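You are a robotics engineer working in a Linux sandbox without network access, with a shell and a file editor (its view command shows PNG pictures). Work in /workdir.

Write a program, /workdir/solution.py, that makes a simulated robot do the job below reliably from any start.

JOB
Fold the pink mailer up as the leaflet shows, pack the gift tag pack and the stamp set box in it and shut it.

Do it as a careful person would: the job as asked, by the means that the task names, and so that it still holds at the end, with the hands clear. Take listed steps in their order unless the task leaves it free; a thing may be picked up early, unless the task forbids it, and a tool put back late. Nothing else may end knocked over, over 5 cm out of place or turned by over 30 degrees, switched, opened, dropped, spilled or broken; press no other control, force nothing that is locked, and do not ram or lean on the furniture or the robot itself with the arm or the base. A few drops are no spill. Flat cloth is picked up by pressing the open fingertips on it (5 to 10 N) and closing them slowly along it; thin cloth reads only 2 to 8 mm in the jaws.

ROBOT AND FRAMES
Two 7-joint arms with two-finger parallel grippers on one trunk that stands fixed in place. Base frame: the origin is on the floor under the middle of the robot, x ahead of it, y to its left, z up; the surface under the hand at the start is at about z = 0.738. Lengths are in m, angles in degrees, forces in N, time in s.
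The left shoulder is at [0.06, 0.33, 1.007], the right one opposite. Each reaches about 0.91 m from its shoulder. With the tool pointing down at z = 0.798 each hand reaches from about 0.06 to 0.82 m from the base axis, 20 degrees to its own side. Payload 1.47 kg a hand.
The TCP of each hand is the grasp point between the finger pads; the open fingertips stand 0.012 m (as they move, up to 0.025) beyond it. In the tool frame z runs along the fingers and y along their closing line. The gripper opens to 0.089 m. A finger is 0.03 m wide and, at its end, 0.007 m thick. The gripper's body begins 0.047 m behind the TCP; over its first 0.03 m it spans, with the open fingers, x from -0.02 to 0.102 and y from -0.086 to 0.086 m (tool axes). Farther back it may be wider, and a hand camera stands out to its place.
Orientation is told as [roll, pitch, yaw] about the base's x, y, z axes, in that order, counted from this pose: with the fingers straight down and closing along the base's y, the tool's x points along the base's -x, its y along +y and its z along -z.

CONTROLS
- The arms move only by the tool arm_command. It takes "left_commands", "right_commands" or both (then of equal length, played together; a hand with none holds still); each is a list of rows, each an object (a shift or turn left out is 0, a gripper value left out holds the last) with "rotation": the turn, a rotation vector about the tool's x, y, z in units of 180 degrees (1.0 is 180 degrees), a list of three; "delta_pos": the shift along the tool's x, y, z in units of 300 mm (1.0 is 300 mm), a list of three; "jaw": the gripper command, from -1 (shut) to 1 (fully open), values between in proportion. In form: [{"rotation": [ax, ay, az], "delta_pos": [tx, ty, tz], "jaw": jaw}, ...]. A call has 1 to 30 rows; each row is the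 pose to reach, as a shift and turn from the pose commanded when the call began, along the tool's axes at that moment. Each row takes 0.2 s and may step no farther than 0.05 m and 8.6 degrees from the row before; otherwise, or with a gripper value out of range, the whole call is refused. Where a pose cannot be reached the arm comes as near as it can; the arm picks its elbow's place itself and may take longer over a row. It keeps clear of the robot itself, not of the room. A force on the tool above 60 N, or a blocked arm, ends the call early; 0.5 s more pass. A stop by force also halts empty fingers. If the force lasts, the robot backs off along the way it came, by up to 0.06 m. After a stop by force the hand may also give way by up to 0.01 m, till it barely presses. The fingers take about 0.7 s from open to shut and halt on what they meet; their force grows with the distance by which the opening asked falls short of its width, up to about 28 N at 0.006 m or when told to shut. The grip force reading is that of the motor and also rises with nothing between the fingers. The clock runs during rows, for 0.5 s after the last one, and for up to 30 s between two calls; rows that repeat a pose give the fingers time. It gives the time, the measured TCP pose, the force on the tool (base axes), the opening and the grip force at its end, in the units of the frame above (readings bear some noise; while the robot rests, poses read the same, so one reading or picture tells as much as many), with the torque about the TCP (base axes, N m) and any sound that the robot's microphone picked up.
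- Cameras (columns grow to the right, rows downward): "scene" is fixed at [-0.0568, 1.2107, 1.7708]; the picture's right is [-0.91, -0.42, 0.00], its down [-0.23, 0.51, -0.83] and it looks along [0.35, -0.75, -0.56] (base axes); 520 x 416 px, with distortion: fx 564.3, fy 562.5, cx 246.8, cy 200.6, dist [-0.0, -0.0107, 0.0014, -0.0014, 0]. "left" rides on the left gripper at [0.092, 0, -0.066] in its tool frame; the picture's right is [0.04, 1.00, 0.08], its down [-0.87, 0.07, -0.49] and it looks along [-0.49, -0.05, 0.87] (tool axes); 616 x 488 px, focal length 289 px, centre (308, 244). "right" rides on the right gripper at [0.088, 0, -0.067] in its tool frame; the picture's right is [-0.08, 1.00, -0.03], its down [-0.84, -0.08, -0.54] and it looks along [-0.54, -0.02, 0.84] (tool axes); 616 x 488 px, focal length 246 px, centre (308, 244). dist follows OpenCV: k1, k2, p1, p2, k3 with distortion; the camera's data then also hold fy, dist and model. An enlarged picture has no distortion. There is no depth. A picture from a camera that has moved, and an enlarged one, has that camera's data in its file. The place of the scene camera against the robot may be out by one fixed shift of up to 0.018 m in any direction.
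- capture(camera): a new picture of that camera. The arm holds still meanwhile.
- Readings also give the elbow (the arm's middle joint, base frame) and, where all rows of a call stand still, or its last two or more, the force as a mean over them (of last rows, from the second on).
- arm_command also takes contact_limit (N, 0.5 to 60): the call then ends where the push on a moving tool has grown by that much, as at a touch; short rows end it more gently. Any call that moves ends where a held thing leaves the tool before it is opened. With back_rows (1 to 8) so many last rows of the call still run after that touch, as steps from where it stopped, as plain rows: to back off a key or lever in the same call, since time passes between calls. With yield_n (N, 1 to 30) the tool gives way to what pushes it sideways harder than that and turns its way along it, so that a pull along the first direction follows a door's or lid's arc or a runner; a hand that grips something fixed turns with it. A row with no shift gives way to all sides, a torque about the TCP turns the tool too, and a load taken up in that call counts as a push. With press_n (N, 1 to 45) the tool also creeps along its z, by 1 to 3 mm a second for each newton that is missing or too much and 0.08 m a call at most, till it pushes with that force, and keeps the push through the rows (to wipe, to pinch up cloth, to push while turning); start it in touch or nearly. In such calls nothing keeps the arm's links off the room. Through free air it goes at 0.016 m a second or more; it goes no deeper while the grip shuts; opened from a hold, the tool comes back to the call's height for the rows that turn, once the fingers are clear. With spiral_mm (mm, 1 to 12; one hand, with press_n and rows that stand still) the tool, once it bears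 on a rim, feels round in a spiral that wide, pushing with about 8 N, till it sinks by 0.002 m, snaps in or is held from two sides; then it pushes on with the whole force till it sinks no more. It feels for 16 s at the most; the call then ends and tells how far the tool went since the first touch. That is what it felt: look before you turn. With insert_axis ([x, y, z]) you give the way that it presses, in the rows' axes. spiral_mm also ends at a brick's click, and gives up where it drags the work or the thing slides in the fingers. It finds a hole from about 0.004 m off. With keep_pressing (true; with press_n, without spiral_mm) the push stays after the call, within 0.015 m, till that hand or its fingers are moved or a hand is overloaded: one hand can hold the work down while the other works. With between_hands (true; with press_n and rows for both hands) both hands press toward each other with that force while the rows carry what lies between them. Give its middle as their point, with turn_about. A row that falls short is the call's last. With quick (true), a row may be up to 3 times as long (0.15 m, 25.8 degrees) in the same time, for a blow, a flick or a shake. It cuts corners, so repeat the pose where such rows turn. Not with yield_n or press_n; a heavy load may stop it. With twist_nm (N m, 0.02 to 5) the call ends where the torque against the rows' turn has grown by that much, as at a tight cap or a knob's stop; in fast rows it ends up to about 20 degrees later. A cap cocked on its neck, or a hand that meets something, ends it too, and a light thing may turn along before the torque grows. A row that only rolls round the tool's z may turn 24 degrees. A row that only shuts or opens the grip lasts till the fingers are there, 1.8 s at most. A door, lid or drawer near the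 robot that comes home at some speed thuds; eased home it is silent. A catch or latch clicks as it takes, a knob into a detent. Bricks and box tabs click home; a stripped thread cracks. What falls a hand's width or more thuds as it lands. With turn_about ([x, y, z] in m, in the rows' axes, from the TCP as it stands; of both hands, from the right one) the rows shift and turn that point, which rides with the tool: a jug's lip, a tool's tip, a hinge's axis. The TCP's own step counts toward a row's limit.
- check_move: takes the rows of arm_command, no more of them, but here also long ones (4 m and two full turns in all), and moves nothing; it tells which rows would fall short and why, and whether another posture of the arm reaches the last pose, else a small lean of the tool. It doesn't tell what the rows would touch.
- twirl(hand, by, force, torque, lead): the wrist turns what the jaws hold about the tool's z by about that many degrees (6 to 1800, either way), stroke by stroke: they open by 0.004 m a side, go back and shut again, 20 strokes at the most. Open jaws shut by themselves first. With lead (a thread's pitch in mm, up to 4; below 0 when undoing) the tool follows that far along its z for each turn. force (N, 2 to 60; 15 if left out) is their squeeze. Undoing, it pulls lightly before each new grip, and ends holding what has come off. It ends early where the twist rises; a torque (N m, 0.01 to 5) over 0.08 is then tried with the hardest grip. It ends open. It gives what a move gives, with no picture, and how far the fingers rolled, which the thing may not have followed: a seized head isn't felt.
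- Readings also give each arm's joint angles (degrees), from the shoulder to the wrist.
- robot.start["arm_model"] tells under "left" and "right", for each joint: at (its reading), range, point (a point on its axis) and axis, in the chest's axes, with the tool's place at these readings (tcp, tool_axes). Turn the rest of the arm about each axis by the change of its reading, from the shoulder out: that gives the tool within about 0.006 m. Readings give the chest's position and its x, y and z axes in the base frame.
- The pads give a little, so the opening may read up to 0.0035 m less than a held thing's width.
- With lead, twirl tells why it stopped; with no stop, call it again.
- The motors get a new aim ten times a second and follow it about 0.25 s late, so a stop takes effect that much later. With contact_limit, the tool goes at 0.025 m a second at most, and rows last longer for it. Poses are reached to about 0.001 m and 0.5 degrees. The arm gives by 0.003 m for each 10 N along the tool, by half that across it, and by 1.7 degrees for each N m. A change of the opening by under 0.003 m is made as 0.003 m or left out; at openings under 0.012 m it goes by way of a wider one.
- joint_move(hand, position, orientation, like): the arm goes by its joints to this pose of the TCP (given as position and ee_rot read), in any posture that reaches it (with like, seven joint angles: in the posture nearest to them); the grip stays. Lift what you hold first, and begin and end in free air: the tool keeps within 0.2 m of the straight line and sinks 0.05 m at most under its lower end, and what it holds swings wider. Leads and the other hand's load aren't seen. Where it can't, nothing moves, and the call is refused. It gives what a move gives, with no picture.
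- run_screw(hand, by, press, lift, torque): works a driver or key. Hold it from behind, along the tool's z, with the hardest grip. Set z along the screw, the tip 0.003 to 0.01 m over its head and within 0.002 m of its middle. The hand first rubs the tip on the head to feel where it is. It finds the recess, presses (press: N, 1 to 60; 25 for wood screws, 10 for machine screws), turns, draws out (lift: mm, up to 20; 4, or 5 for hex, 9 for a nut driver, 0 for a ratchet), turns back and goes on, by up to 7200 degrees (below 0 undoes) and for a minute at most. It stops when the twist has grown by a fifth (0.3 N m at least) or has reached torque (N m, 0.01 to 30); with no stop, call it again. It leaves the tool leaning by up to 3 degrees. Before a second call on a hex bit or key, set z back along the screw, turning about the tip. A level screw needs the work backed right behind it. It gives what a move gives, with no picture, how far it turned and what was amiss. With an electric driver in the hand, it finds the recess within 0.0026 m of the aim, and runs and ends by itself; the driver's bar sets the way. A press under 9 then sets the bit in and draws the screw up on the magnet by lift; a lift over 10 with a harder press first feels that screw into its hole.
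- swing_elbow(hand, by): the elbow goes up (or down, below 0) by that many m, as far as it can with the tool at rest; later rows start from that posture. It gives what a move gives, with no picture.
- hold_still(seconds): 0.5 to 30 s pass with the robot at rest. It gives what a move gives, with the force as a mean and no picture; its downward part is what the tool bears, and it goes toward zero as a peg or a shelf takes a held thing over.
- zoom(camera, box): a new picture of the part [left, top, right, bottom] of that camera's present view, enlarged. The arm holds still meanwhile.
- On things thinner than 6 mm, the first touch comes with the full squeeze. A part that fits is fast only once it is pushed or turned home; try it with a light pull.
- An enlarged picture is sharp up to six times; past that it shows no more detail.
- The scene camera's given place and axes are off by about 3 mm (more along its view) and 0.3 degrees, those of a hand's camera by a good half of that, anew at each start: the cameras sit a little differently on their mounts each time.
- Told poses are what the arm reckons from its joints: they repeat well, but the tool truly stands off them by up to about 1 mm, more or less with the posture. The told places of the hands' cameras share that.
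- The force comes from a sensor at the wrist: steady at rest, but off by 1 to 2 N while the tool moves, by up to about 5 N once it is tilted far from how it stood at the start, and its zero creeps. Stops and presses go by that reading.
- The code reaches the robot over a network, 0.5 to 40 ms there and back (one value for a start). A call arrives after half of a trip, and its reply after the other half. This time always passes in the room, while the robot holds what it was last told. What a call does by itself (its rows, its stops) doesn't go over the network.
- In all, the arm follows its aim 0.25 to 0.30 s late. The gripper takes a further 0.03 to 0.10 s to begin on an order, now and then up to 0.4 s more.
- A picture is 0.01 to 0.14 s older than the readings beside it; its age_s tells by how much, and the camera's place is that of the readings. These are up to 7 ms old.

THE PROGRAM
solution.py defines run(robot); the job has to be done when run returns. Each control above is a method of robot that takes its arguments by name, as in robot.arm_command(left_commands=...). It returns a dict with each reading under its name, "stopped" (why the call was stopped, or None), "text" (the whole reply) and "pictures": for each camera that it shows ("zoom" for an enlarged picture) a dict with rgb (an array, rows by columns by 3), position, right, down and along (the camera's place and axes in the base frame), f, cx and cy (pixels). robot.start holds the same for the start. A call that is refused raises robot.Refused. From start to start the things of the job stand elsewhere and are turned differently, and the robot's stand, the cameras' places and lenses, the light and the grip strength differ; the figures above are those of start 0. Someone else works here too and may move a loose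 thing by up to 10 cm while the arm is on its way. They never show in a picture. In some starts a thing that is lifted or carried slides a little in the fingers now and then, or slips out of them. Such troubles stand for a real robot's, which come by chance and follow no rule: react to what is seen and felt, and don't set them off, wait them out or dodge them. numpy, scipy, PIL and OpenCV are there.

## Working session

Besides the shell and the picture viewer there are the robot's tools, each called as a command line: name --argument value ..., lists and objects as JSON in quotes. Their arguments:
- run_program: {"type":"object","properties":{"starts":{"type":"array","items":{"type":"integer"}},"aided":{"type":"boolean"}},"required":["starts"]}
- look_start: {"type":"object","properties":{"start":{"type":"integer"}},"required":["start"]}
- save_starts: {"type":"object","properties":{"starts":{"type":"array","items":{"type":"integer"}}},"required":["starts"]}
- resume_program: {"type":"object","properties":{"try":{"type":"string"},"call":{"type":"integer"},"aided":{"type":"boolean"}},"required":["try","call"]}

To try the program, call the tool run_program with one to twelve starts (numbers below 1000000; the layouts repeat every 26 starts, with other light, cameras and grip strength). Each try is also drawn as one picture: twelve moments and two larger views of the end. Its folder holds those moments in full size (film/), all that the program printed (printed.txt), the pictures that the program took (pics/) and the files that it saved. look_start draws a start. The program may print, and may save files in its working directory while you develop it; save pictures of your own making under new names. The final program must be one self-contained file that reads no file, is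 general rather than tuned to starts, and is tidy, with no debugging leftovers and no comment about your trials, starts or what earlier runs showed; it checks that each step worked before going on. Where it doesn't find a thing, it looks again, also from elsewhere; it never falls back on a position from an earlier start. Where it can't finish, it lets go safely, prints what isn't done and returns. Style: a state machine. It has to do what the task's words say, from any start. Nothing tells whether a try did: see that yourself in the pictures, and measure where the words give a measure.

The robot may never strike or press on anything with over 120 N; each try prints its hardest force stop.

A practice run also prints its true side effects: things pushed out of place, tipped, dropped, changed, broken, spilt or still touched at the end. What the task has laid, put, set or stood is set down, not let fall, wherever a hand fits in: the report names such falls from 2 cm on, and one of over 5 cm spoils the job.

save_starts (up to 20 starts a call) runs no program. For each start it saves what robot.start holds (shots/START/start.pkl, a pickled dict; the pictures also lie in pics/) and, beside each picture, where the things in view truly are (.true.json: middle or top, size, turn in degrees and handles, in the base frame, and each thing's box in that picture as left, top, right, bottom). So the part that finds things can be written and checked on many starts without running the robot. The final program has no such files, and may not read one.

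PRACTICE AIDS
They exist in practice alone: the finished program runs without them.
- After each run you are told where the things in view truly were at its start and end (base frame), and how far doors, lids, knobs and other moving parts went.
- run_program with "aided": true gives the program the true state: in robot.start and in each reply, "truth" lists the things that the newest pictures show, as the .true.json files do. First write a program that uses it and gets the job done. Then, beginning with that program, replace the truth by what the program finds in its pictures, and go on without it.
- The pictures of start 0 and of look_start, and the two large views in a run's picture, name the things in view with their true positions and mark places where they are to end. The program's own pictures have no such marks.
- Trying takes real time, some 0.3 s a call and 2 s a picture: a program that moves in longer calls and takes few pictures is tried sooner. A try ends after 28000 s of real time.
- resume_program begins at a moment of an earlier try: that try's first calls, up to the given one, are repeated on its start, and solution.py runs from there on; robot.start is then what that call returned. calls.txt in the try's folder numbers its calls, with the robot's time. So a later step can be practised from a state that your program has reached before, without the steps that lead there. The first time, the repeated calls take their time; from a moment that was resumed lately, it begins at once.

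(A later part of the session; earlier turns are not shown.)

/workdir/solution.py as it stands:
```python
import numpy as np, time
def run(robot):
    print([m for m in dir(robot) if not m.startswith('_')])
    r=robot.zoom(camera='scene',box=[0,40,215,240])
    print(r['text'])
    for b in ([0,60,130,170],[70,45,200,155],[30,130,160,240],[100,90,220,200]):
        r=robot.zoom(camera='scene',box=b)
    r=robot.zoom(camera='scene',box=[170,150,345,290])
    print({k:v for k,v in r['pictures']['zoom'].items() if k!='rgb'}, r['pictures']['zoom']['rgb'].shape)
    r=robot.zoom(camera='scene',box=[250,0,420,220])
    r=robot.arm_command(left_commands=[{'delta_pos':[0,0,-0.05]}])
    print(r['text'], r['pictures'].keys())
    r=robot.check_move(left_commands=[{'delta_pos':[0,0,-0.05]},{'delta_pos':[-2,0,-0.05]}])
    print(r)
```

run_program --starts '[2]' --aided true

```text
start 2: the program ran to its end; ended at 1 s after 9 calls; force stops 0; side effects: none; picture: runs/002_start2/film.png
truly, at the start (base frame, m): pink mailer middle [0.619, -0.13, 0.746], turned 112.0 degrees; gift tag pack middle [0.545, 0.209, 0.752], turned 163.0 degrees; pink mailer inside top [0.616, -0.131, 0.747], turned 112.0 degrees; stamp set box middle [0.476, -0.396, 0.753], turned -103.0 degrees; pink mailer left lid wing middle [0.502, -0.285, 0.746], turned to 0.0 degrees (shut 90.0, open 0.0); pink mailer tuck flap middle [0.391, -0.223, 0.746], turned to -0.0 degrees (shut 90.0, open 0.0); pink mailer lid middle [0.464, -0.193, 0.746], turned to -0.0 degrees (shut 90.0, open 0.0); pink mailer right inner wall middle [0.549, 0.043, 0.746], turned to 0.0 degrees (shut 90.0, open 0.0); pink mailer left back ear middle [0.584, -0.262, 0.746], turned to 0.0 degrees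 (shut 90.0, open 0.0); pink mailer right wall top middle [0.561, 0.012, 0.746], turned to 0.0 degrees (shut 90.0, open 0.0); pink mailer back wall middle [0.541, -0.162, 0.746], turned to -0.0 degrees (shut 90.0, open 0.0); pink mailer right back ear middle [0.501, -0.061, 0.746], turned to 0.0 degrees (shut 90.0, open 0.0); pink mailer right outer wall middle [0.574, -0.019, 0.746], turned to -0.0 degrees (shut 90.0, open 0.0); pink mailer right lid wing middle [0.426, -0.101, 0.746], turned to 0.0 degrees (shut 90.0, open 0.0); pink mailer left outer wall middle [0.664, -0.24, 0.746], turned to -0.0 degrees (shut 90.0, open 0.0); pink mailer right front ear middle [0.655, 0.003, 0.746], turned to -0.0 degrees (shut 90.0, open 0.0)
truly, at the end (base frame, m): pink mailer middle [0.619, -0.13, 0.746], turned 112.0 degrees; gift tag pack middle [0.545, 0.209, 0.752], turned 163.0 degrees; pink mailer inside top [0.616, -0.131, 0.747], turned 112.0 degrees; stamp set box middle [0.476, -0.396, 0.753], turned -103.0 degrees; pink mailer left lid wing middle [0.502, -0.285, 0.746], turned to 0.0 degrees (shut 90.0, open 0.0); pink mailer tuck flap middle [0.391, -0.223, 0.746], turned to -0.0 degrees (shut 90.0, open 0.0); pink mailer lid middle [0.464, -0.193, 0.746], turned to -0.0 degrees (shut 90.0, open 0.0); pink mailer left back ear middle [0.584, -0.262, 0.746], turned to 0.0 degrees (shut 90.0, open 0.0); pink mailer right inner wall middle [0.549, 0.043, 0.746], turned to 0.0 degrees (shut 90.0, open 0.0); pink mailer back wall middle [0.541, -0.162, 0.746], turned to -0.0 degrees (shut 90.0, open 0.0); pink mailer right wall top middle [0.561, 0.012, 0.746], turned to 0.0 degrees (shut 90.0, open 0.0); pink mailer right lid wing middle [0.426, -0.101, 0.746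], turned to 0.0 degrees (shut 90.0, open 0.0); pink mailer right back ear middle [0.501, -0.061, 0.746], turned to 0.0 degrees (shut 90.0, open 0.0); pink mailer right outer wall middle [0.574, -0.019, 0.746], turned to -0.0 degrees (shut 90.0, open 0.0); pink mailer left outer wall middle [0.664, -0.24, 0.746], turned to -0.0 degrees (shut 90.0, open 0.0); pink mailer left wall top middle [0.677, -0.271, 0.746], turned to 0.0 degrees (shut 90.0, open 0.0)
truly, parts that move: pink mailer left lid wing turns from 90 (shut) to 0 (open) degrees: 0 at the start, 0 to 0 on the way, 0 at the end; pink mailer tuck flap turns from 90 (shut) to 0 (open) degrees: -0 at the start, -0 to -0 on the way, -0 at the end; pink mailer lid turns from 90 (shut) to 0 (open) degrees: -0 at the start, -0 to -0 on the way, -0 at the end; pink mailer right inner wall turns from 90 (shut) to 0 (open) degrees: 0 at the start, 0 to 0 on the way, 0 at the end; pink mailer left back ear turns from 90 (shut) to 0 (open) degrees: 0 at the start, 0 to 0 on the way, 0 at the end; pink mailer right wall top turns from 90 (shut) to 0 (open) degrees: 0 at the start, 0 to 0 on the way, 0 at the end; pink mailer back wall turns from 90 (shut) to 0 (open) degrees: -0 at the start, -0 to -0 on the way, -0 at the end; pink mailer right back ear turns from 90 (shut) to 0 (open) degrees: 0 at the start, 0 to 0 on the way, 0 at the end
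ame': 'pink mailer left lid wing', 'centre': [0.502, -0.285, 0.746], 'handles': [[0.5, -0.309, 0.746]], 'moves': 'turns', 'axis': [-0.93, -0.38, 0.0], 'pivot': [0.495, -0.264, 0.746], 'now': 0.0, 'shut_open': [90.0, 0.0]}, {'name': 'pink mailer tuck flap', 'centre': [0.391, -0.223, 0.746], 'handles': [[0.373, -0.23, 0.746]], 'moves': 'turns', 'axis': [-0.38, 0.93, 0.0], 'pivot': [0.416, -0.213, 0.746], 'now': -0.0, 'shut_open': [90.0, 0.0]}, {'name': 'pink mailer lid', 'centre': [0.464, -0.193, 0.746], 'moves': 'turns', 'axis': [-0.38, 0.93, 0.0], 'pivot': [0.513, -0.173, 0.746], 'now': -0.0, 'shut_open': [90.0, 0.0]}, {'name': 'pink mailer left back ear', 'centre': [0.584, -0.262, 0.746], 'handles': [[0.594, -0.277, 0.746]], 'moves': 'turns', 'axis': [-0.93, -0.38, 0.0], 'pivot': [0.573, -0.24, 0.746], 'now': 0.0, 'shut_open': [90.0, 0.0]}, {'name': 'pink mailer right inner wall', 'centre': [0.549, 0.043, 0.746], 'handles': [[0.54, 0.063, 0.746]], 'moves': 'turns', 'axis': [0.93, 0.38, 0.0], 'pivot': [0.56, 0.015, 0.746], 'now': 0.0, 'shut_open': [90.0, 0.0]}, {'name': 'pink mailer back wall', 'centre': [0.541, -0.162, 0.746], 'moves': 'turns', 'axis': [-0.38, 0.93, 0.0], 'pivot': [0.569, -0.15, 0.746], 'now': -0.0, 'shut_open': [90.0, 0.0]}, {'name': 'pink mailer right wall top', 'centre': [0.561, 0.012, 0.746], 'moves': 'turns', 'axis': [0.93, 0.38, 0.0], 'pivot': [0.563, 0.009, 0.746], 'now': 0.0, 'shut_open': [90.0, 0.0]}, {'name': 'pink mailer right lid wing', 'centre': [0.426, -0.101, 0.746], 'handles': [[0.408, -0.085, 0.746]], 'moves': 'turns', 'axis': [0.93, 0.38, 0.0], 'pivot': [0.437, -0.121, 0.746], 'now': 0.0, 'shut_open': [90.0, 0.0]}, {'name': 'pink mailer right back ear', 'centre': [0.501, -0.061, 0.746], 'handles': [[0.498, -0.042, 0.746]], 'moves': 'turns',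 'axis': [0.93, 0.38, 0.0], 'pivot': [0.508, -0.083, 0.746], 'now': 0.0, 'shut_open': [90.0, 0.0]}, {'name': 'pink mailer right outer wall', 'centre': [0.574, -0.019, 0.746], 'moves': 'turns', 'axis': [0.93, 0.38, 0.0], 'pivot': [0.586, -0.048, 0.746], 'now': -0.0, 'shut_open': [90.0, 0.0]}, {'name': 'pink mailer left outer wall', 'centre': [0.664, -0.24, 0.746], 'moves': 'turns', 'axis': [-0.93, -0.38, 0.0], 'pivot': [0.653, -0.211, 0.746], 'now': -0.0, 'shut_open': [90.0, 0.0]}, {'name': 'pink mailer left wall top', 'centre': [0.677, -0.271, 0.746], 'moves': 'turns', 'axis': [-0.93, -0.38, 0.0], 'pivot': [0.676, -0.268, 0.746], 'now': 0.0, 'shut_open': [90.0, 0.0]}], 'pictures': {}}
```

```bash
cd /workdir; ls -R runs; cut -c1-700 runs/002_start2/printed.txt; cat runs/002_start2/calls.txt
```

```text
runs:
002_start2

runs/002_start2:
calls.txt
film
film.png
pics
printed.txt
solution.py

runs/002_start2/film:
00_0s.png
01_0s.png
02_0s.png
03_0s.png
04_0s.png
05_0s.png
06_1s.png
07_1s.png
08_1s.png
09_1s.png
10_1s.png
11_1s.png

runs/002_start2/pics:
000_left.json
000_left.png
000_right.json
000_right.png
000_scene.json
000_scene.png
001_zoom.json
001_zoom.png
002_zoom.json
002_zoom.png
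003_zoom.json
003_zoom.png
004_zoom.json
004_zoom.png
005_zoom.json
005_zoom.png
006_zoom.json
006_zoom.png
007_zoom.json
007_zoom.png
['Refused', 'start']
2.08 times; it has an f, cx and cy of its own
{'position': array([0.5073, 0.6202, 1.4754]), 'right': array([-0.9986, -0.0538,  0.    ]), 'down': array([-0.0365,  0.6778, -0.7343]), 'along': array([ 0.0395, -0.7332, -0.6788]), 'f': 1259.4, 'cx': 265.0, 'cy': 175.5, 'age_s': 0.049} (417, 520, 3)
time_s: 0.9
left_position: [0.4512, 0.1024, 1.0692]
left_ee_rot: [0.0, -0.1, 0.0]
left_wrist_force: [-0.2, -0.2, -0.1]
left_moment: [0.02, -0.04, 0.01]
left_grip_width: 0.0887
left_finger_force: 0.0
left_joint angles: [30.0, -5.3, 0.2, 106.0, 0.0, 79.2, -149.8]
left_elbow: [0.082, 0.3168, 1.304]
right_position: [0.443, -0.298, 1.0469]
right_ee_rot: [-0.1, 0.0, 0.2]
right_wrist_force: [0.0, 0.0, -0.1]
right_moment: [0.0, 0.0, 0.0]
right_grip_width: 0.0887
right_finger_force: 0.1
right_joint angles: [70.1, -33.5, -50.6, 121.2, -25.5, 82.4, -151.9]
right_elbow: [0.0529, -0.4701, 1.2701]
left joints allow a turn about the tool's z of: [20.0, -320.0]
chest position: [-0.0, -0.0, 1.007]
chest axes: [[1.0, 0.0, 0.0], [0.0, 1.0, 0.0], [0.0, 0.0, 1.0]] dict_keys([])
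{'stopped': None, 'text': 'left hand would fall short: row 2 (row 2: the arm is stretched; short by 0.394 m and 0.0 degrees; no clear posture reaches the last pose from here)', 'left hand would fall short': 'row 2 (row 2: the arm is stretched; short by 0.394 m and 0.0 degrees; no clear posture reaches the last pose from here)', 'truth': [{'name': 'pink mailer', 'centre': [0.619, -0.13, 0.746], 'size': [0.176, 0.108, 0.003], 'yaw': 112.0, 'tilt': 0, 'foot_top_z': [0.744, 0.747]}, {'name': 'gift tag pack', 'centre': [0.545, 0.209, 0.752], 'size': [0.05, 0.088, 0.016], 'yaw': 163.0, 'tilt': 0, 'foot_top_z': [0.744, 0.76]}, {'name': 'pink mailer inside', 'top': [0.616, -0.131, 0.747], 'size': [0
1 0.0 s zoom
2 0.1 s zoom
3 0.1 s zoom
4 0.1 s zoom
5 0.1 s zoom
6 0.1 s zoom
7 0.1 s zoom
8 0.9 s arm_command
9 0.9 s check_move
```

```bash
cd /workdir; cat > mont.py <<'EOF'
import sys,cv2,numpy as np
# usage: mont.py out cols height files...
out,cols,h=sys.argv[1],int(sys.argv[2]),int(sys.argv[3])
ims=[cv2.imread(f) for f in sys.argv[4:]]
ims=[cv2.resize(i,(int(i.shape[1]*h/i.shape[0]),h),interpolation=cv2.INTER_AREA if h<i.shape[0] else cv2.INTER_CUBIC) for i in ims]
w=max(i.shape[1] for i in ims)
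rows=(len(ims)+cols-1)//cols
M=np.zeros((rows*h,cols*w,3),np.uint8)
for k,(i,f) in enumerate(zip(ims,sys.argv[4:])):
    cv2.putText(i,f.split('/')[-1][:-4],(3,14),0,0.45,(0,0,0),3);cv2.putText(i,f.split('/')[-1][:-4],(3,14),0,0.45,(0,255,255),1)
    M[k//cols*h:k//cols*h+h,k%cols*w:k%cols*w+i.shape[1]]=i
cv2.imwrite(out,M)
EOF
python3 mont.py pics/m.png 2 700 runs/002_start2/pics/00[2-7]_zoom.png
```

```text
(no output)
```

View /workdir/pics/m.png

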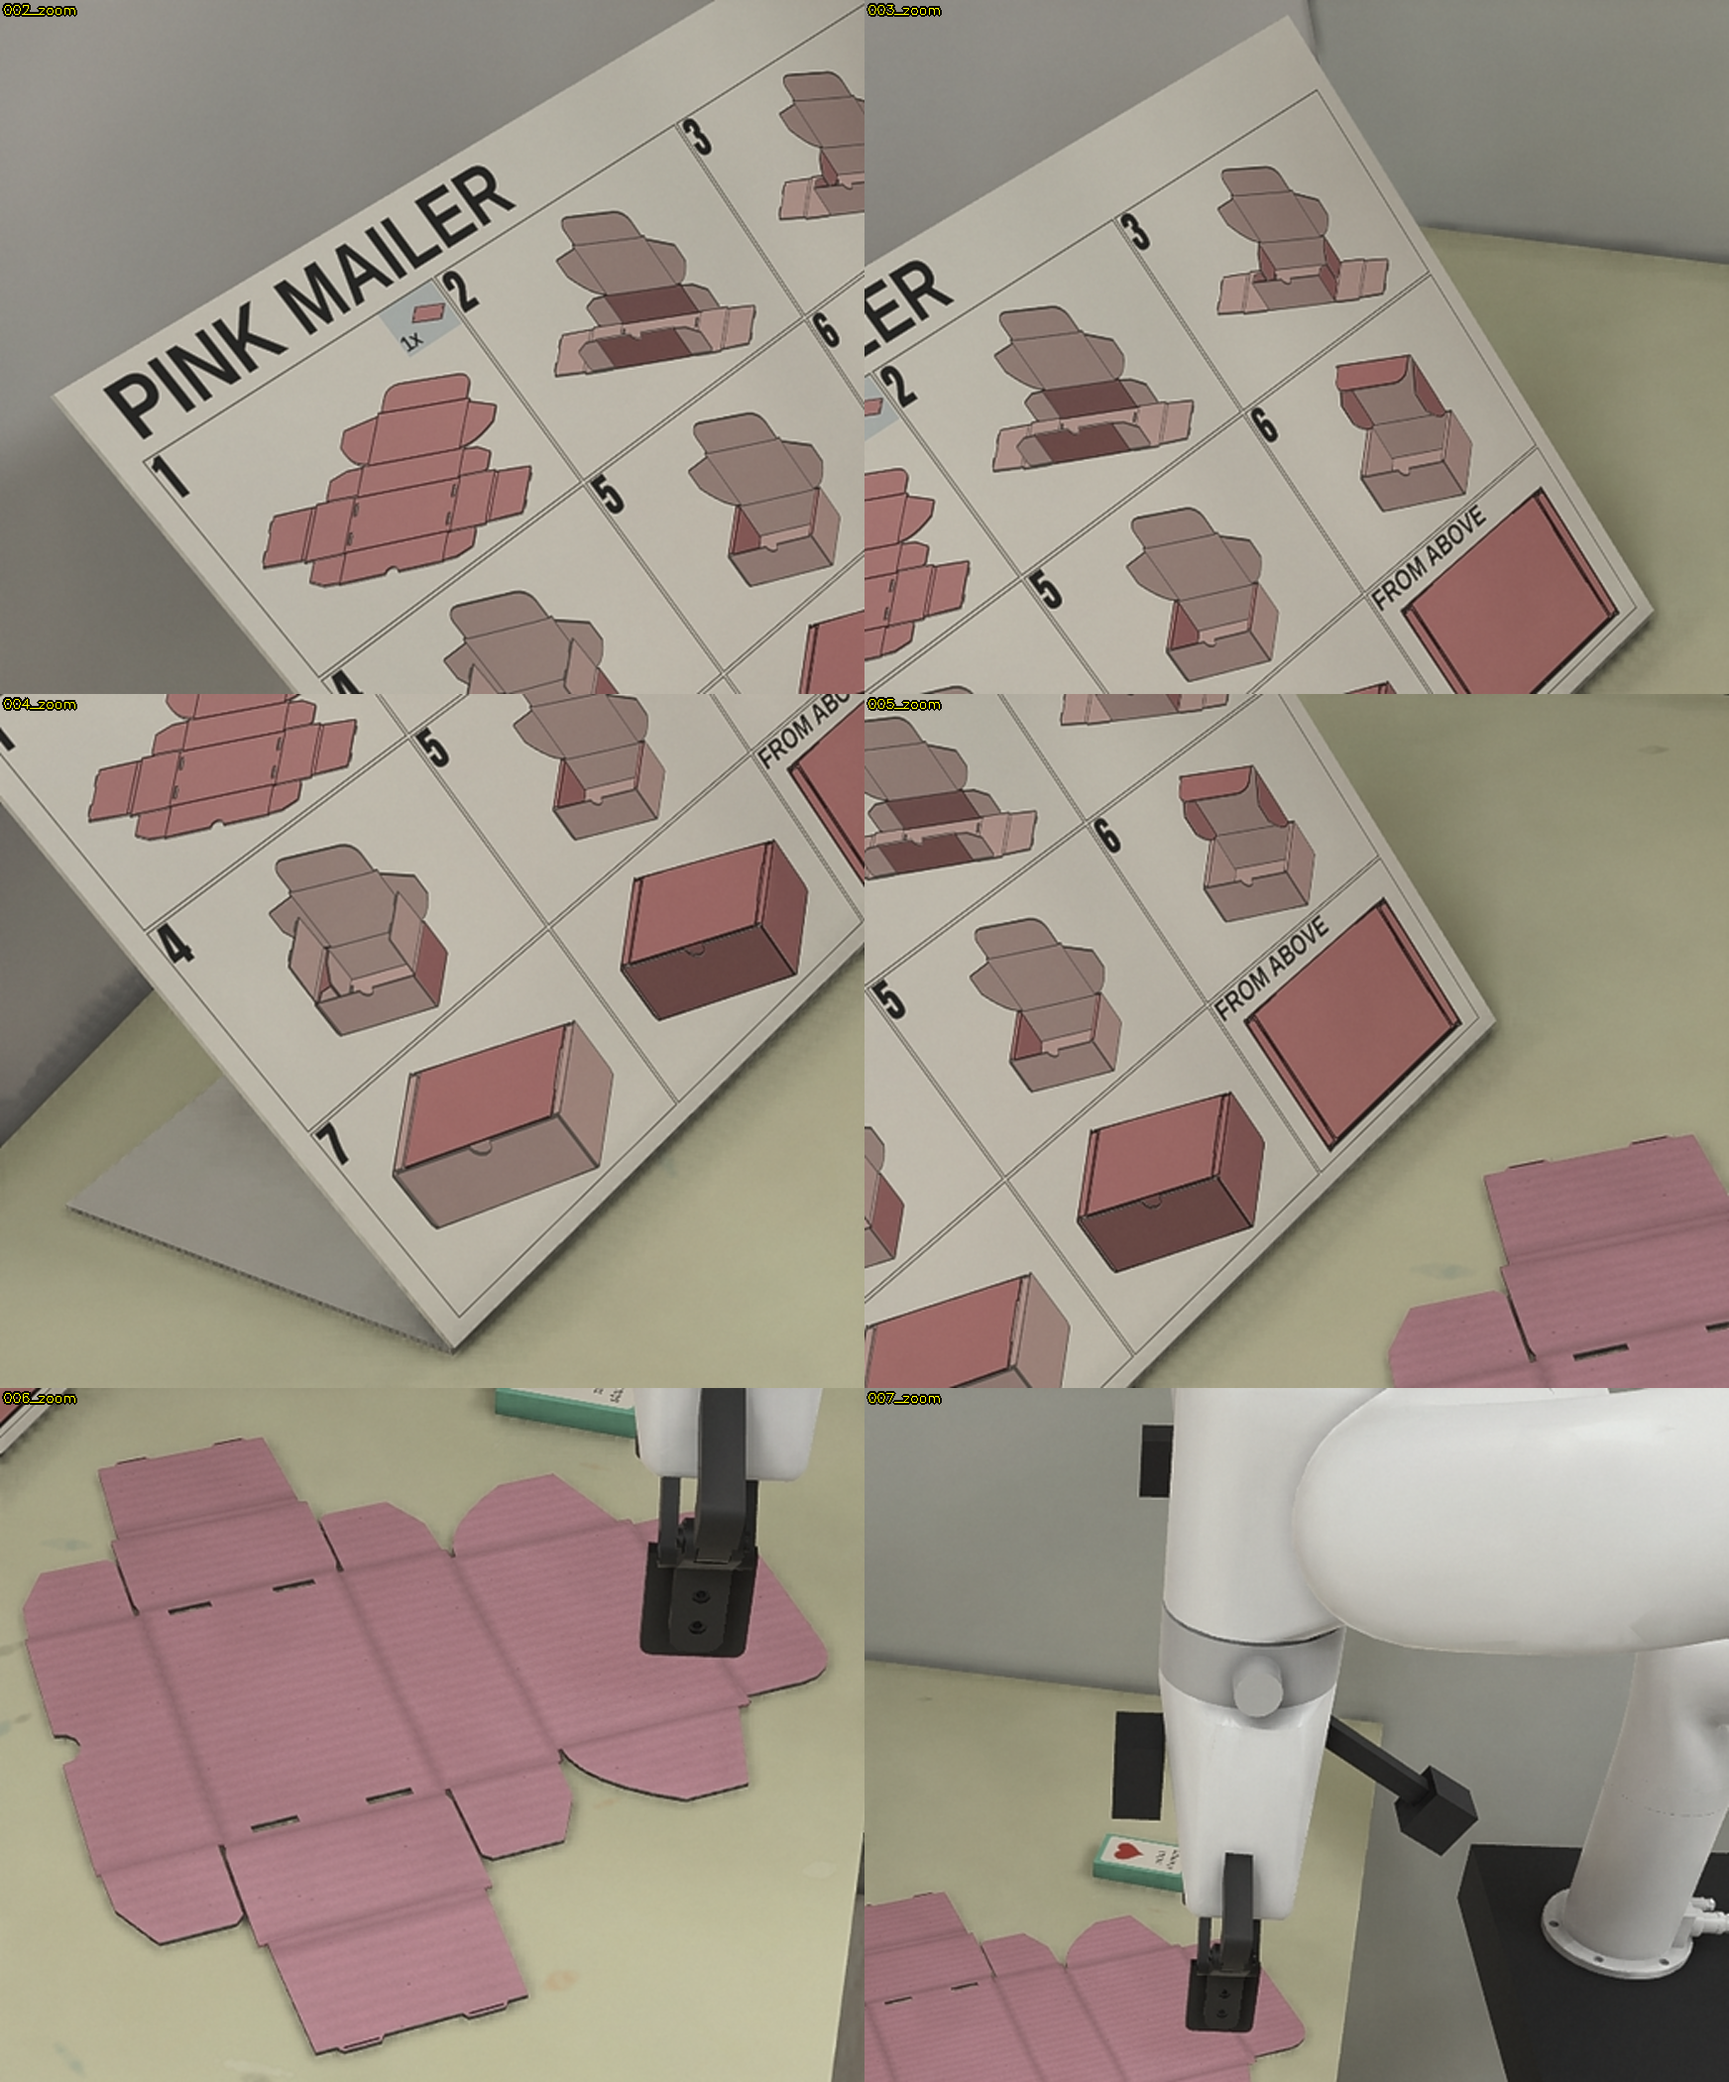

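```bash
cd /workdir; mkdir -p src
cat > src/lib0.py <<'EOF'
import math
import numpy as np
import cv2
from scipy.spatial.transform import Rotation as Rot

DOWN = np.diag([-1.0, 1.0, -1.0])
def rot(axis, deg):
    axis = np.asarray(axis, float)
    return Rot.from_rotvec(axis / np.linalg.norm(axis) * math.radians(deg)).as_matrix()
X, Y, Z = np.eye(3)
def V(*a): return np.array(a, float)

class Arms:
    def __init__(self, robot):
        self.robot = robot
        self.last = robot.start
        self.cmd = {}
        for h in ('left', 'right'):
            self.sync(h)
    def measured(self, h):
        return (np.array(self.last[h + '_position']),
                Rot.from_euler('xyz', self.last[h + '_ee_rot'], degrees=True).as_matrix() @ DOWN)
    def force(self, h): return np.array(self.last[h + '_wrist_force'])
    def sync(self, h): self.cmd[h] = self.measured(h)
    def go(self, step=0.04, turn=8.0, **kw):
        paths = {h: kw.pop(h) for h in ('left', 'right') if h in kw}
        n = max(len(p) for p in paths.values())
        rows = {h: [] for h in paths}
        cur = {h: self.cmd[h] for h in paths}
        for i in range(n):
            k = 1; seg = {}
            for h, path in paths.items():
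                w = path[min(i, len(path) - 1)]
                p = cur[h][0] if w[0] is None else np.asarray(w[0], float)
                R = cur[h][1] if w[1] is None else w[1]
                rv = Rot.from_matrix(cur[h][1].T @ R).as_rotvec()
                k = max(k, math.ceil(np.linalg.norm(p - cur[h][0]) / step - 1e-6), math.ceil(math.degrees(np.linalg.norm(rv)) / turn - 1e-6))
                seg[h] = (p, R, rv, w[2] if len(w) > 2 else None)
            for h, (p, R, rv, jaw) in seg.items():
                for j in range(1, k + 1):
                    rows[h].append((cur[h][0] + (p - cur[h][0]) * j / k, cur[h][1] @ Rot.from_rotvec(rv * j / k).as_matrix(), jaw))
                cur[h] = (p, R)
        total = len(next(iter(rows.values())))
        for a in range(0, total, 30):
            args = {}
            for h in rows:
                p0, R0 = self.cmd[h]; out = []
                for p, R, jaw in rows[h][a:a + 30]:
                    row = {'delta_pos': (R0.T @ (p - p0) / 0.3).tolist(), 'rotation': (Rot.from_matrix(R0.T @ R).as_rotvec() / math.pi).tolist()}
                    if jaw is not None: row['jaw'] = float(np.clip(jaw / 0.0888 * 2 - 1, -1, 1))
                    out.append(row)
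                args[h + '_commands'] = out
            self.last = self.robot.arm_command(**args, **kw)
            for h in rows:
                self.cmd[h] = rows[h][a:a + 30][-1][:2]
            extra = [l for l in self.last['text'].split('\n') if not l.startswith(('left_', 'right_', 'chest', 'time_s', 'left joints', 'right joints'))]
            if extra: log('   >>', extra)
            if self.last['stopped'] or 'press_n' in kw or 'yield_n' in kw:
                for h in rows: self.sync(h)
                if self.last['stopped']: return False
        return True

_log = open('log.txt', 'w')
def log(*a):
    print(*a, file=_log, flush=True)
np.set_printoptions(precision=4, suppress=True, linewidth=200)
def truth(r): return {t['name'].replace('pink mailer ', ''): t for t in r.get('truth', [])}
def short(n): return ''.join(w[0] for w in n.split()) if ' ' in n else n
def angles(r):
    t = truth(r); m = t.get('pink mailer')
    return (f"M{m['centre']} {m['yaw']} t{m['tilt']} " if m else '') + ' '.join(f"{short(k)}={v['now']:.0f}" for k, v in sorted(t.items()) if 'now' in v and abs(v['now']) > 0.4)
def true_frame(r):
    t = truth(r); m = t['pink mailer']
    c = np.array(m['centre']); yaw = m['yaw']
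    return c, rot(Z, yaw)
EOF
cat > src/e1.py <<'EOF'
def run(robot):
    A = Arms(robot)
    c, M = true_frame(robot.start)
    def st(tag):
        s = tag + ' t=%.1f ' % A.last['time_s']
        for h in ('left', 'right'):
            s += f" {h[0]} p={np.round(M.T @ (A.measured(h)[0] - c) * 1000, 1)} e={np.round(M.T @ (A.measured(h)[0] - A.cmd[h][0]) * 1000, 1)} F={np.round(M.T @ A.force(h), 1)} w={A.last[h+'_grip_width']}"
        log(s, '\n      ', angles(A.last))
    def W(u, v, z): return c + M @ V(u, v, z)
    yaw0 = math.degrees(math.atan2(M[1, 0], M[0, 0])) + 90
    D = rot(Z, yaw0) @ DOWN
    A.go(left=[(W(-0.05, 0.08, 0.30), D)], right=[(W(0.25, 0.05, 0.25), D)])
    r = robot.capture(camera='left')
    for t in truth(r).values():
        if 'pivot' in t: log(t['name'], M.T @ (np.array(t['centre']) - c), M.T @ (np.array(t['pivot']) - c))
    # right holds floor; left feels table
    A.go(left=[(W(-0.24, 0, 0.05), D, 0.0)], right=[(W(0.06, 0, 0.05), D, 0.0)]); st('above')
    A.go(right=[(W(0.06, 0, 0.0), D)], contact_limit=4); st('r touch')
    A.go(right=[(None, None)] * 4, press_n=12, keep_pressing=True); st('r press')
    A.go(left=[(W(-0.24, 0, 0.0), D)], contact_limit=3); st('l touch')
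    zt = (A.measured('left')[0] - c)[2]
    A.go(left=[(W(-0.24, 0, zt + 0.0006), D)]); st('l up')
    A.go(left=[(W(-0.21, 0, zt + 0.0006), D)], contact_limit=2, step=0.001); st('l edge')
    robot.capture(camera='left')
    robot.capture(camera='scene')
    p = M.T @ (A.measured('left')[0] - c)
    r0 = 0.125
    for a in (0, 2, 5, 10, 15, 20):
        rr = r0 - 0.0007
        A.go(left=[(W(p[0] + r0 - rr * math.cos(math.radians(a)), 0, p[2] + rr * math.sin(math.radians(a))), D)], step=0.003); st('arc %d' % a)
    robot.capture(camera='left')
    robot.capture(camera='scene')
EOF
cat src/lib0.py src/e1.py > solution.py
```

```text
(no output)
```

run_program --starts '[7]' --aided true

```text
start 7: the program ran to its end; ended at 21 s after 18 calls; force stops 0; side effects: swap box is still touched; picture: runs/003_start7/film.png
truly, at the start (base frame, m): pink mailer middle [0.512, 0.016, 0.751], turned -84.0 degrees; gift tag pack middle [0.59, 0.325, 0.758], turned 155.0 degrees; pink mailer inside top [0.516, 0.016, 0.752], turned -84.0 degrees; stamp set box middle [0.516, -0.27, 0.757], turned 103.0 degrees; pink mailer right front ear middle [0.441, -0.101, 0.751], turned to -0.0 degrees (shut 90.0, open 0.0); pink mailer right inner wall middle [0.531, -0.169, 0.751], turned to 0.0 degrees (shut 90.0, open 0.0); pink mailer right wall top middle [0.528, -0.136, 0.751], turned to 0.0 degrees (shut 90.0, open 0.0); pink mailer left front ear middle [0.418, 0.115, 0.751], turned to -0.0 degrees (shut 90.0, open 0.0); pink mailer left wall top middle [0.497, 0.168, 0.751], turned to 0.0 degrees (shut 90.0, open 0.0); pink mailer left inner wall middle [0.493, 0.201, 0.751], turned to 0.0 degrees (shut 90.0, open 0.0); pink mailer right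 outer wall middle [0.524, -0.103, 0.751], turned to -0.0 degrees (shut 90.0, open 0.0); pink mailer left outer wall middle [0.5, 0.134, 0.751], turned to -0.0 degrees (shut 90.0, open 0.0); pink mailer left back ear middle [0.584, 0.132, 0.751], turned to 0.0 degrees (shut 90.0, open 0.0); pink mailer front wall middle [0.428, 0.007, 0.751], turned to 0.0 degrees (shut 90.0, open 0.0); pink mailer right back ear middle [0.606, -0.084, 0.751], turned to 0.0 degrees (shut 90.0, open 0.0); pink mailer back wall middle [0.596, 0.024, 0.751], turned to -0.0 degrees (shut 90.0, open 0.0)
truly, at the end (base frame, m): pink mailer middle [0.514, 0.017, 0.751], turned -84.0 degrees; gift tag pack middle [0.59, 0.325, 0.758], turned 155.0 degrees; pink mailer inside top [0.518, 0.018, 0.752], turned -84.0 degrees; pink mailer right outer wall middle [0.527, -0.101, 0.751], turned to 0.0 degrees (shut 90.0, open 0.0); pink mailer left inner wall middle [0.495, 0.202, 0.751], turned to -0.0 degrees (shut 90.0, open 0.0); pink mailer left wall top middle [0.499, 0.169, 0.751], turned to -0.0 degrees (shut 90.0, open 0.0); pink mailer right wall top middle [0.53, -0.135, 0.751], turned to -0.0 degrees (shut 90.0, open 0.0); pink mailer right front ear middle [0.443, -0.099, 0.751], turned to 0.0 degrees (shut 90.0, open 0.0); pink mailer right back ear middle [0.608, -0.082, 0.751], turned to 0.0 degrees (shut 90.0, open 0.0); pink mailer front wall middle [0.431, 0.009, 0.751], turned to 0.0 degrees (shut 90.0, open 0.0); pink mailer back wall middle [0.599, 0.026, 0.751], turned to 0.0 degrees (shut 90.0, open 0.0); pink mailer left outer wall middle [0.502, 0.136, 0.751], turned to -0.0 degrees (shut 90.0, open 0.0); pink mailer right inner wall middle [0.534, -0.168, 0.751],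 turned to -0.0 degrees (shut 90.0, open 0.0); pink mailer left front ear middle [0.421, 0.117, 0.751], turned to 0.0 degrees (shut 90.0, open 0.0); pink mailer left back ear middle [0.586, 0.134, 0.751], turned to 0.0 degrees (shut 90.0, open 0.0); pink mailer right lid wing middle [0.692, -0.064, 0.751], turned to 0.0 degrees (shut 90.0, open 0.0)
truly, parts that move: pink mailer right front ear turns from 90 (shut) to 0 (open) degrees: -0 at the start, -0 to -0 on the way, 0 at the end; pink mailer right inner wall turns from 90 (shut) to 0 (open) degrees: 0 at the start, 0 to 0 on the way, -0 at the end; pink mailer right wall top turns from 90 (shut) to 0 (open) degrees: 0 at the start, 0 to 0 on the way, -0 at the end; pink mailer left front ear turns from 90 (shut) to 0 (open) degrees: -0 at the start, -0 to -0 on the way, 0 at the end; pink mailer left wall top turns from 90 (shut) to 0 (open) degrees: 0 at the start, 0 to 0 on the way, -0 at the end; pink mailer left inner wall turns from 90 (shut) to 0 (open) degrees: 0 at the start, 0 to 0 on the way, -0 at the end; pink mailer right outer wall turns from 90 (shut) to 0 (open) degrees: -0 at the start, -0 to -0 on the way, 0 at the end; pink mailer left outer wall turns from 90 (shut) to 0 (open) degrees: -0 at the start, -0 to -0 on the way, -0 at the end
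```

```bash
cd /workdir; d=$(ls -d runs/* | tail -1); ls $d $d/pics; cat $d/log.txt
```

```text
runs/003_start7:
calls.txt
film
film.png
log.txt
pics
printed.txt
solution.py

runs/003_start7/pics:
000_left.json
000_left.png
000_right.json
000_right.png
000_scene.json
000_scene.png
002_left.json
002_left.png
011_left.json
011_left.png
012_scene.json
012_scene.png
020_left.json
020_left.png
021_scene.json
021_scene.png
pink mailer right inner wall [ 0.186  -0.0004  0.    ] [ 0.1558 -0.0003  0.    ]
pink mailer right wall top [0.1528 0.     0.    ] [ 0.1498 -0.0007  0.    ]
pink mailer right outer wall [ 0.1196 -0.0005  0.    ] [ 0.0885 -0.0002  0.    ]
pink mailer right back ear [0.1093 0.083  0.    ] [0.0854 0.0855 0.    ]
pink mailer back wall [0.0008 0.0844 0.    ] [0.0007 0.0542 0.    ]
pink mailer left back ear [-0.1078  0.0837  0.    ] [-0.0845  0.0853  0.    ]
pink mailer right lid wing [0.1001 0.1675 0.    ] [0.0778 0.1658 0.    ]
pink mailer left lid wing [-0.099   0.1683  0.    ] [-0.0761  0.1659  0.    ]
pink mailer lid [0.0005 0.1679 0.    ] [0.0001 0.1156 0.    ]
pink mailer right front ear [ 0.1089 -0.0828  0.    ] [ 0.0845 -0.0853  0.    ]
pink mailer left outer wall [-0.1186  0.0004  0.    ] [-0.0885  0.0002  0.    ]
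pink mailer left wall top [-0.1527  0.001   0.    ] [-0.1488  0.0006  0.    ]
above t=5.0  l p=[-239.6   -0.5   49.7] e=[ 0.4 -0.5 -0.3] F=[ 0.   0.3 -0.3] w=0.0 r p=[59.3  0.1 50.7] e=[-0.7  0.1  0.7] F=[0.2 0.3 0.1] w=0.0 
       M[0.512, 0.016, 0.751] -84.0 t0 
   >> ["stopped in row 2 (right hand): the force on the tool changed by as much as was asked; the commanded pose now lies on the row's line, as far along as the tool got"]
r touch t=6.9  l p=[-239.7   -0.2   50.1] e=[ 0.3 -0.2  0.1] F=[-0.4  0.1 -0.1] w=0.0 r p=[59.  -0.4 24.9] e=[0. 0. 0.] F=[0.1 0.1 0.6] w=0.0 
       M[0.513, 0.016, 0.751] -84.0 t0 
r press t=8.2  l p=[-239.7   -0.3   50.2] e=[ 0.3 -0.3  0.2] F=[-0.3  0.2  0.2] w=0.0 r p=[58.1  1.4 24.6] e=[0. 0. 0.] F=[ 0.9 -2.2 12.4] w=0.0 
       M[0.514, 0.017, 0.751] -84.0 t0 
   >> ["stopped in row 2 (left hand): the force on the tool changed by as much as was asked; the commanded pose now lies on the row's line, as far along as the tool got"]
l touch t=10.3  l p=[-239.6   -1.    22.5] e=[0. 0. 0.] F=[-0.1  0.1  0.5] w=0.0 r p=[58.   1.4 24.6] e=[-0.1  0.   0. ] F=[ 0.7 -1.8 12.2] w=0.0 
       M[0.514, 0.017, 0.751] -84.0 t0 
l up t=11.0  l p=[-240.2    0.9   22.6] e=[-0.2  0.9 -0.5] F=[-0.3  0.   0. ] w=0.0 r p=[58.   1.4 24.6] e=[-0.1  0.   0. ] F=[ 0.8 -1.9 12.4] w=0.0 
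       M[0.514, 0.017, 0.751] -84.0 t0 
   >> ["stopped in row 12 (left hand): the force on the tool changed by as much as was asked; the commanded pose now lies on the row's line, as far along as the tool got"]
l edge t=13.9  l p=[-230.1    1.    22.9] e=[0. 0. 0.] F=[0.  0.4 0.1] w=0.0 r p=[58.   1.4 24.6] e=[-0.1  0.   0. ] F=[ 1.1 -2.3 12.4] w=0.0 
       M[0.514, 0.017, 0.751] -84.0 t0 
arc 0 t=14.7  l p=[-230.3   -0.6   23. ] e=[-1.  -0.6  0.1] F=[-0.1  0.3  0.2] w=0.0 r p=[58.   1.4 24.6] e=[-0.1  0.   0. ] F=[ 1.  -2.1 12.3] w=0.0 
       M[0.514, 0.017, 0.751] -84.0 t0 
arc 2 t=15.6  l p=[-229.4    0.3   28. ] e=[-0.1  0.3  0.8] F=[-0.3  0.2  0.3] w=0.0 r p=[58.   1.4 24.6] e=[-0.1  0.   0. ] F=[ 1.1 -2.1 12.5] w=0.0 
       M[0.514, 0.017, 0.751] -84.0 t0 
arc 5 t=16.8  l p=[-229.6   -0.3   34.2] e=[-0.7 -0.3  0.5] F=[-0.3  0.2 -0.1] w=0.0 r p=[58.   1.4 24.6] e=[-0.1  0.   0. ] F=[ 0.8 -2.1 12.5] w=0.0 
       M[0.514, 0.017, 0.751] -84.0 t0 
arc 10 t=18.1  l p=[-228.    -0.1   44.8] e=[-0.5 -0.1  0.3] F=[-0.1  0.1  0. ] w=0.0 r p=[58.   1.5 24.6] e=[-0.1  0.1  0. ] F=[ 0.8 -2.  12.3] w=0.0 
       M[0.514, 0.017, 0.751] -84.0 t0 
arc 15 t=19.5  l p=[-225.6    0.3   55.3] e=[-0.5  0.3  0.2] F=[-0.4 -0.1 -0.1] w=0.0 r p=[58.   1.5 24.6] e=[-0.1  0.1  0. ] F=[ 1.  -1.9 12.5] w=0.0 
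       M[0.514, 0.017, 0.751] -84.0 t0 
arc 20 t=20.8  l p=[-222.3   -0.4   65.2] e=[-0.4 -0.4 -0.2] F=[-0.2  0.  -0.1] w=0.0 r p=[58.   1.5 24.6] e=[-0.1  0.1  0. ] F=[ 0.9 -1.9 12.4] w=0.0 
       M[0.514, 0.017, 0.751] -84.0 t0 
```

```bash
cd /workdir; d=$(ls -d runs/* | tail -1); python3 mont.py pics/m.png 2 560 $d/pics/002_left.png $d/pics/011_left.png $d/pics/012_scene.png $d/film/07*; python3 -c "
import cv2;print(cv2.imread('$d/film.png').shape,cv2.imread('$(ls $d/film/07*)').shape)"
```

```text
(1000, 1280, 3) (400, 640, 3)
```

View /workdir/pics/m.png

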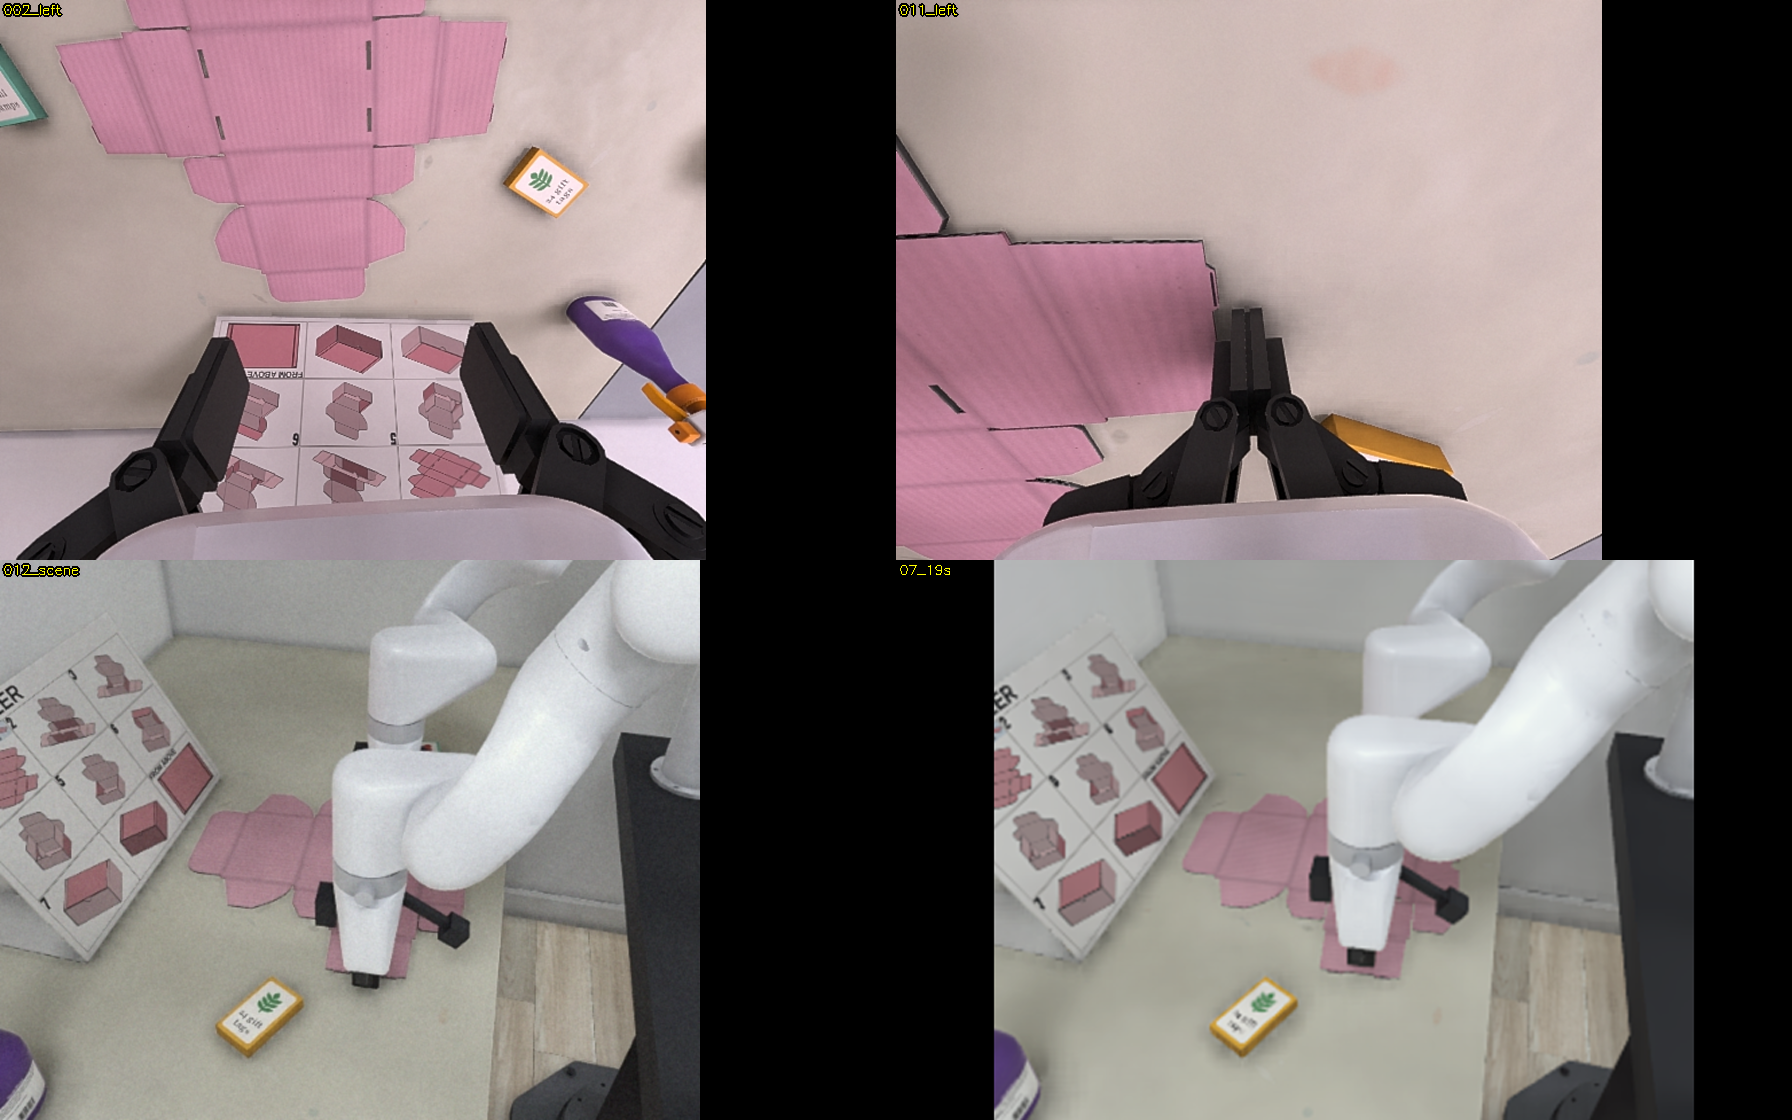

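```bash
cd /workdir; cat > src/e2.py <<'EOF'
def run(robot):
    A = Arms(robot)
    cam = robot.start['pictures']['scene']
    z = np.array(cam['down']); y = -np.array(cam['along']); x = np.cross(y, z)
    R = Rot.from_matrix(np.column_stack([x, y, z])).as_matrix()
    p = np.array(cam['position']) + 0.75 * np.array(cam['along']) + 0.1 * z
    def shot(name, axis, zc, half):
        P, Rm = A.measured('left')
        def proj(c, q):
            d = q - c['position']; w = d @ c['along']
            return np.stack([c['cx'] + c['f'] * (d @ c['right']) / w, c['cy'] + c['f'] * (d @ c['down']) / w], -1)
        m = proj(cam, P + Rm[:, 2] * zc); s = cam['f'] * half / 0.75 * 1.05
        r = robot.zoom(camera='scene', box=[int(max(0,m[0] - s)), int(max(0,m[1] - s)), int(m[0] + s), int(m[1] + s)])['pictures']['zoom']
        n = 700; g = (np.arange(n) + .5) / n * 2 * half - half
        a, b = np.meshgrid(g, g + zc)
        uv = proj(r, P + a[..., None] * Rm[:, axis] + b[..., None] * Rm[:, 2]).astype(np.float32) - .5
        im = cv2.remap(r['rgb'][..., ::-1].copy(), uv[..., 0], uv[..., 1], cv2.INTER_CUBIC)
        im = (255 * (im / 255.) ** 0.55).astype(np.uint8)
        d = 10 if half < 0.08 else 50
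        for k in range(-400, 401, d):
            i = int((k / 1000 + half) / 2 / half * n); cv2.line(im, (i, 0), (i, n), (255, 120, 0), 1); cv2.putText(im, str(k), (i + 2, n - 5), 0, .4, (0, 0, 255))
            i = int((k / 1000 - zc + half) / 2 / half * n); cv2.line(im, (0, i), (n, i), (255, 120, 0), 1); cv2.putText(im, str(k), (2, i - 2), 0, .4, (0, 0, 255))
        cv2.imwrite(name + '.png', im)
    A.go(left=[(p, R, 0.0)] + [(None, None)] * 4)
    shot('a_side', 0, -0.02, 0.055); shot('b_side_all', 0, -0.13, 0.18)
    A.go(left=[(p, R @ rot(Z, -90), 0.0)] + [(None, None)] * 2)
    shot('c_front', 1, -0.02, 0.055); shot('d_front_all', 1, -0.13, 0.18)
    A.go(left=[(None, None, 0.045)] * 6)
    shot('e_front45', 1, -0.03, 0.078)
    A.go(left=[(None, None, 0.0888)] * 6)
    shot('f_frontopen', 1, -0.03, 0.079)
EOF
cat src/lib0.py src/e2.py > solution.py
```

```text
(no output)
```

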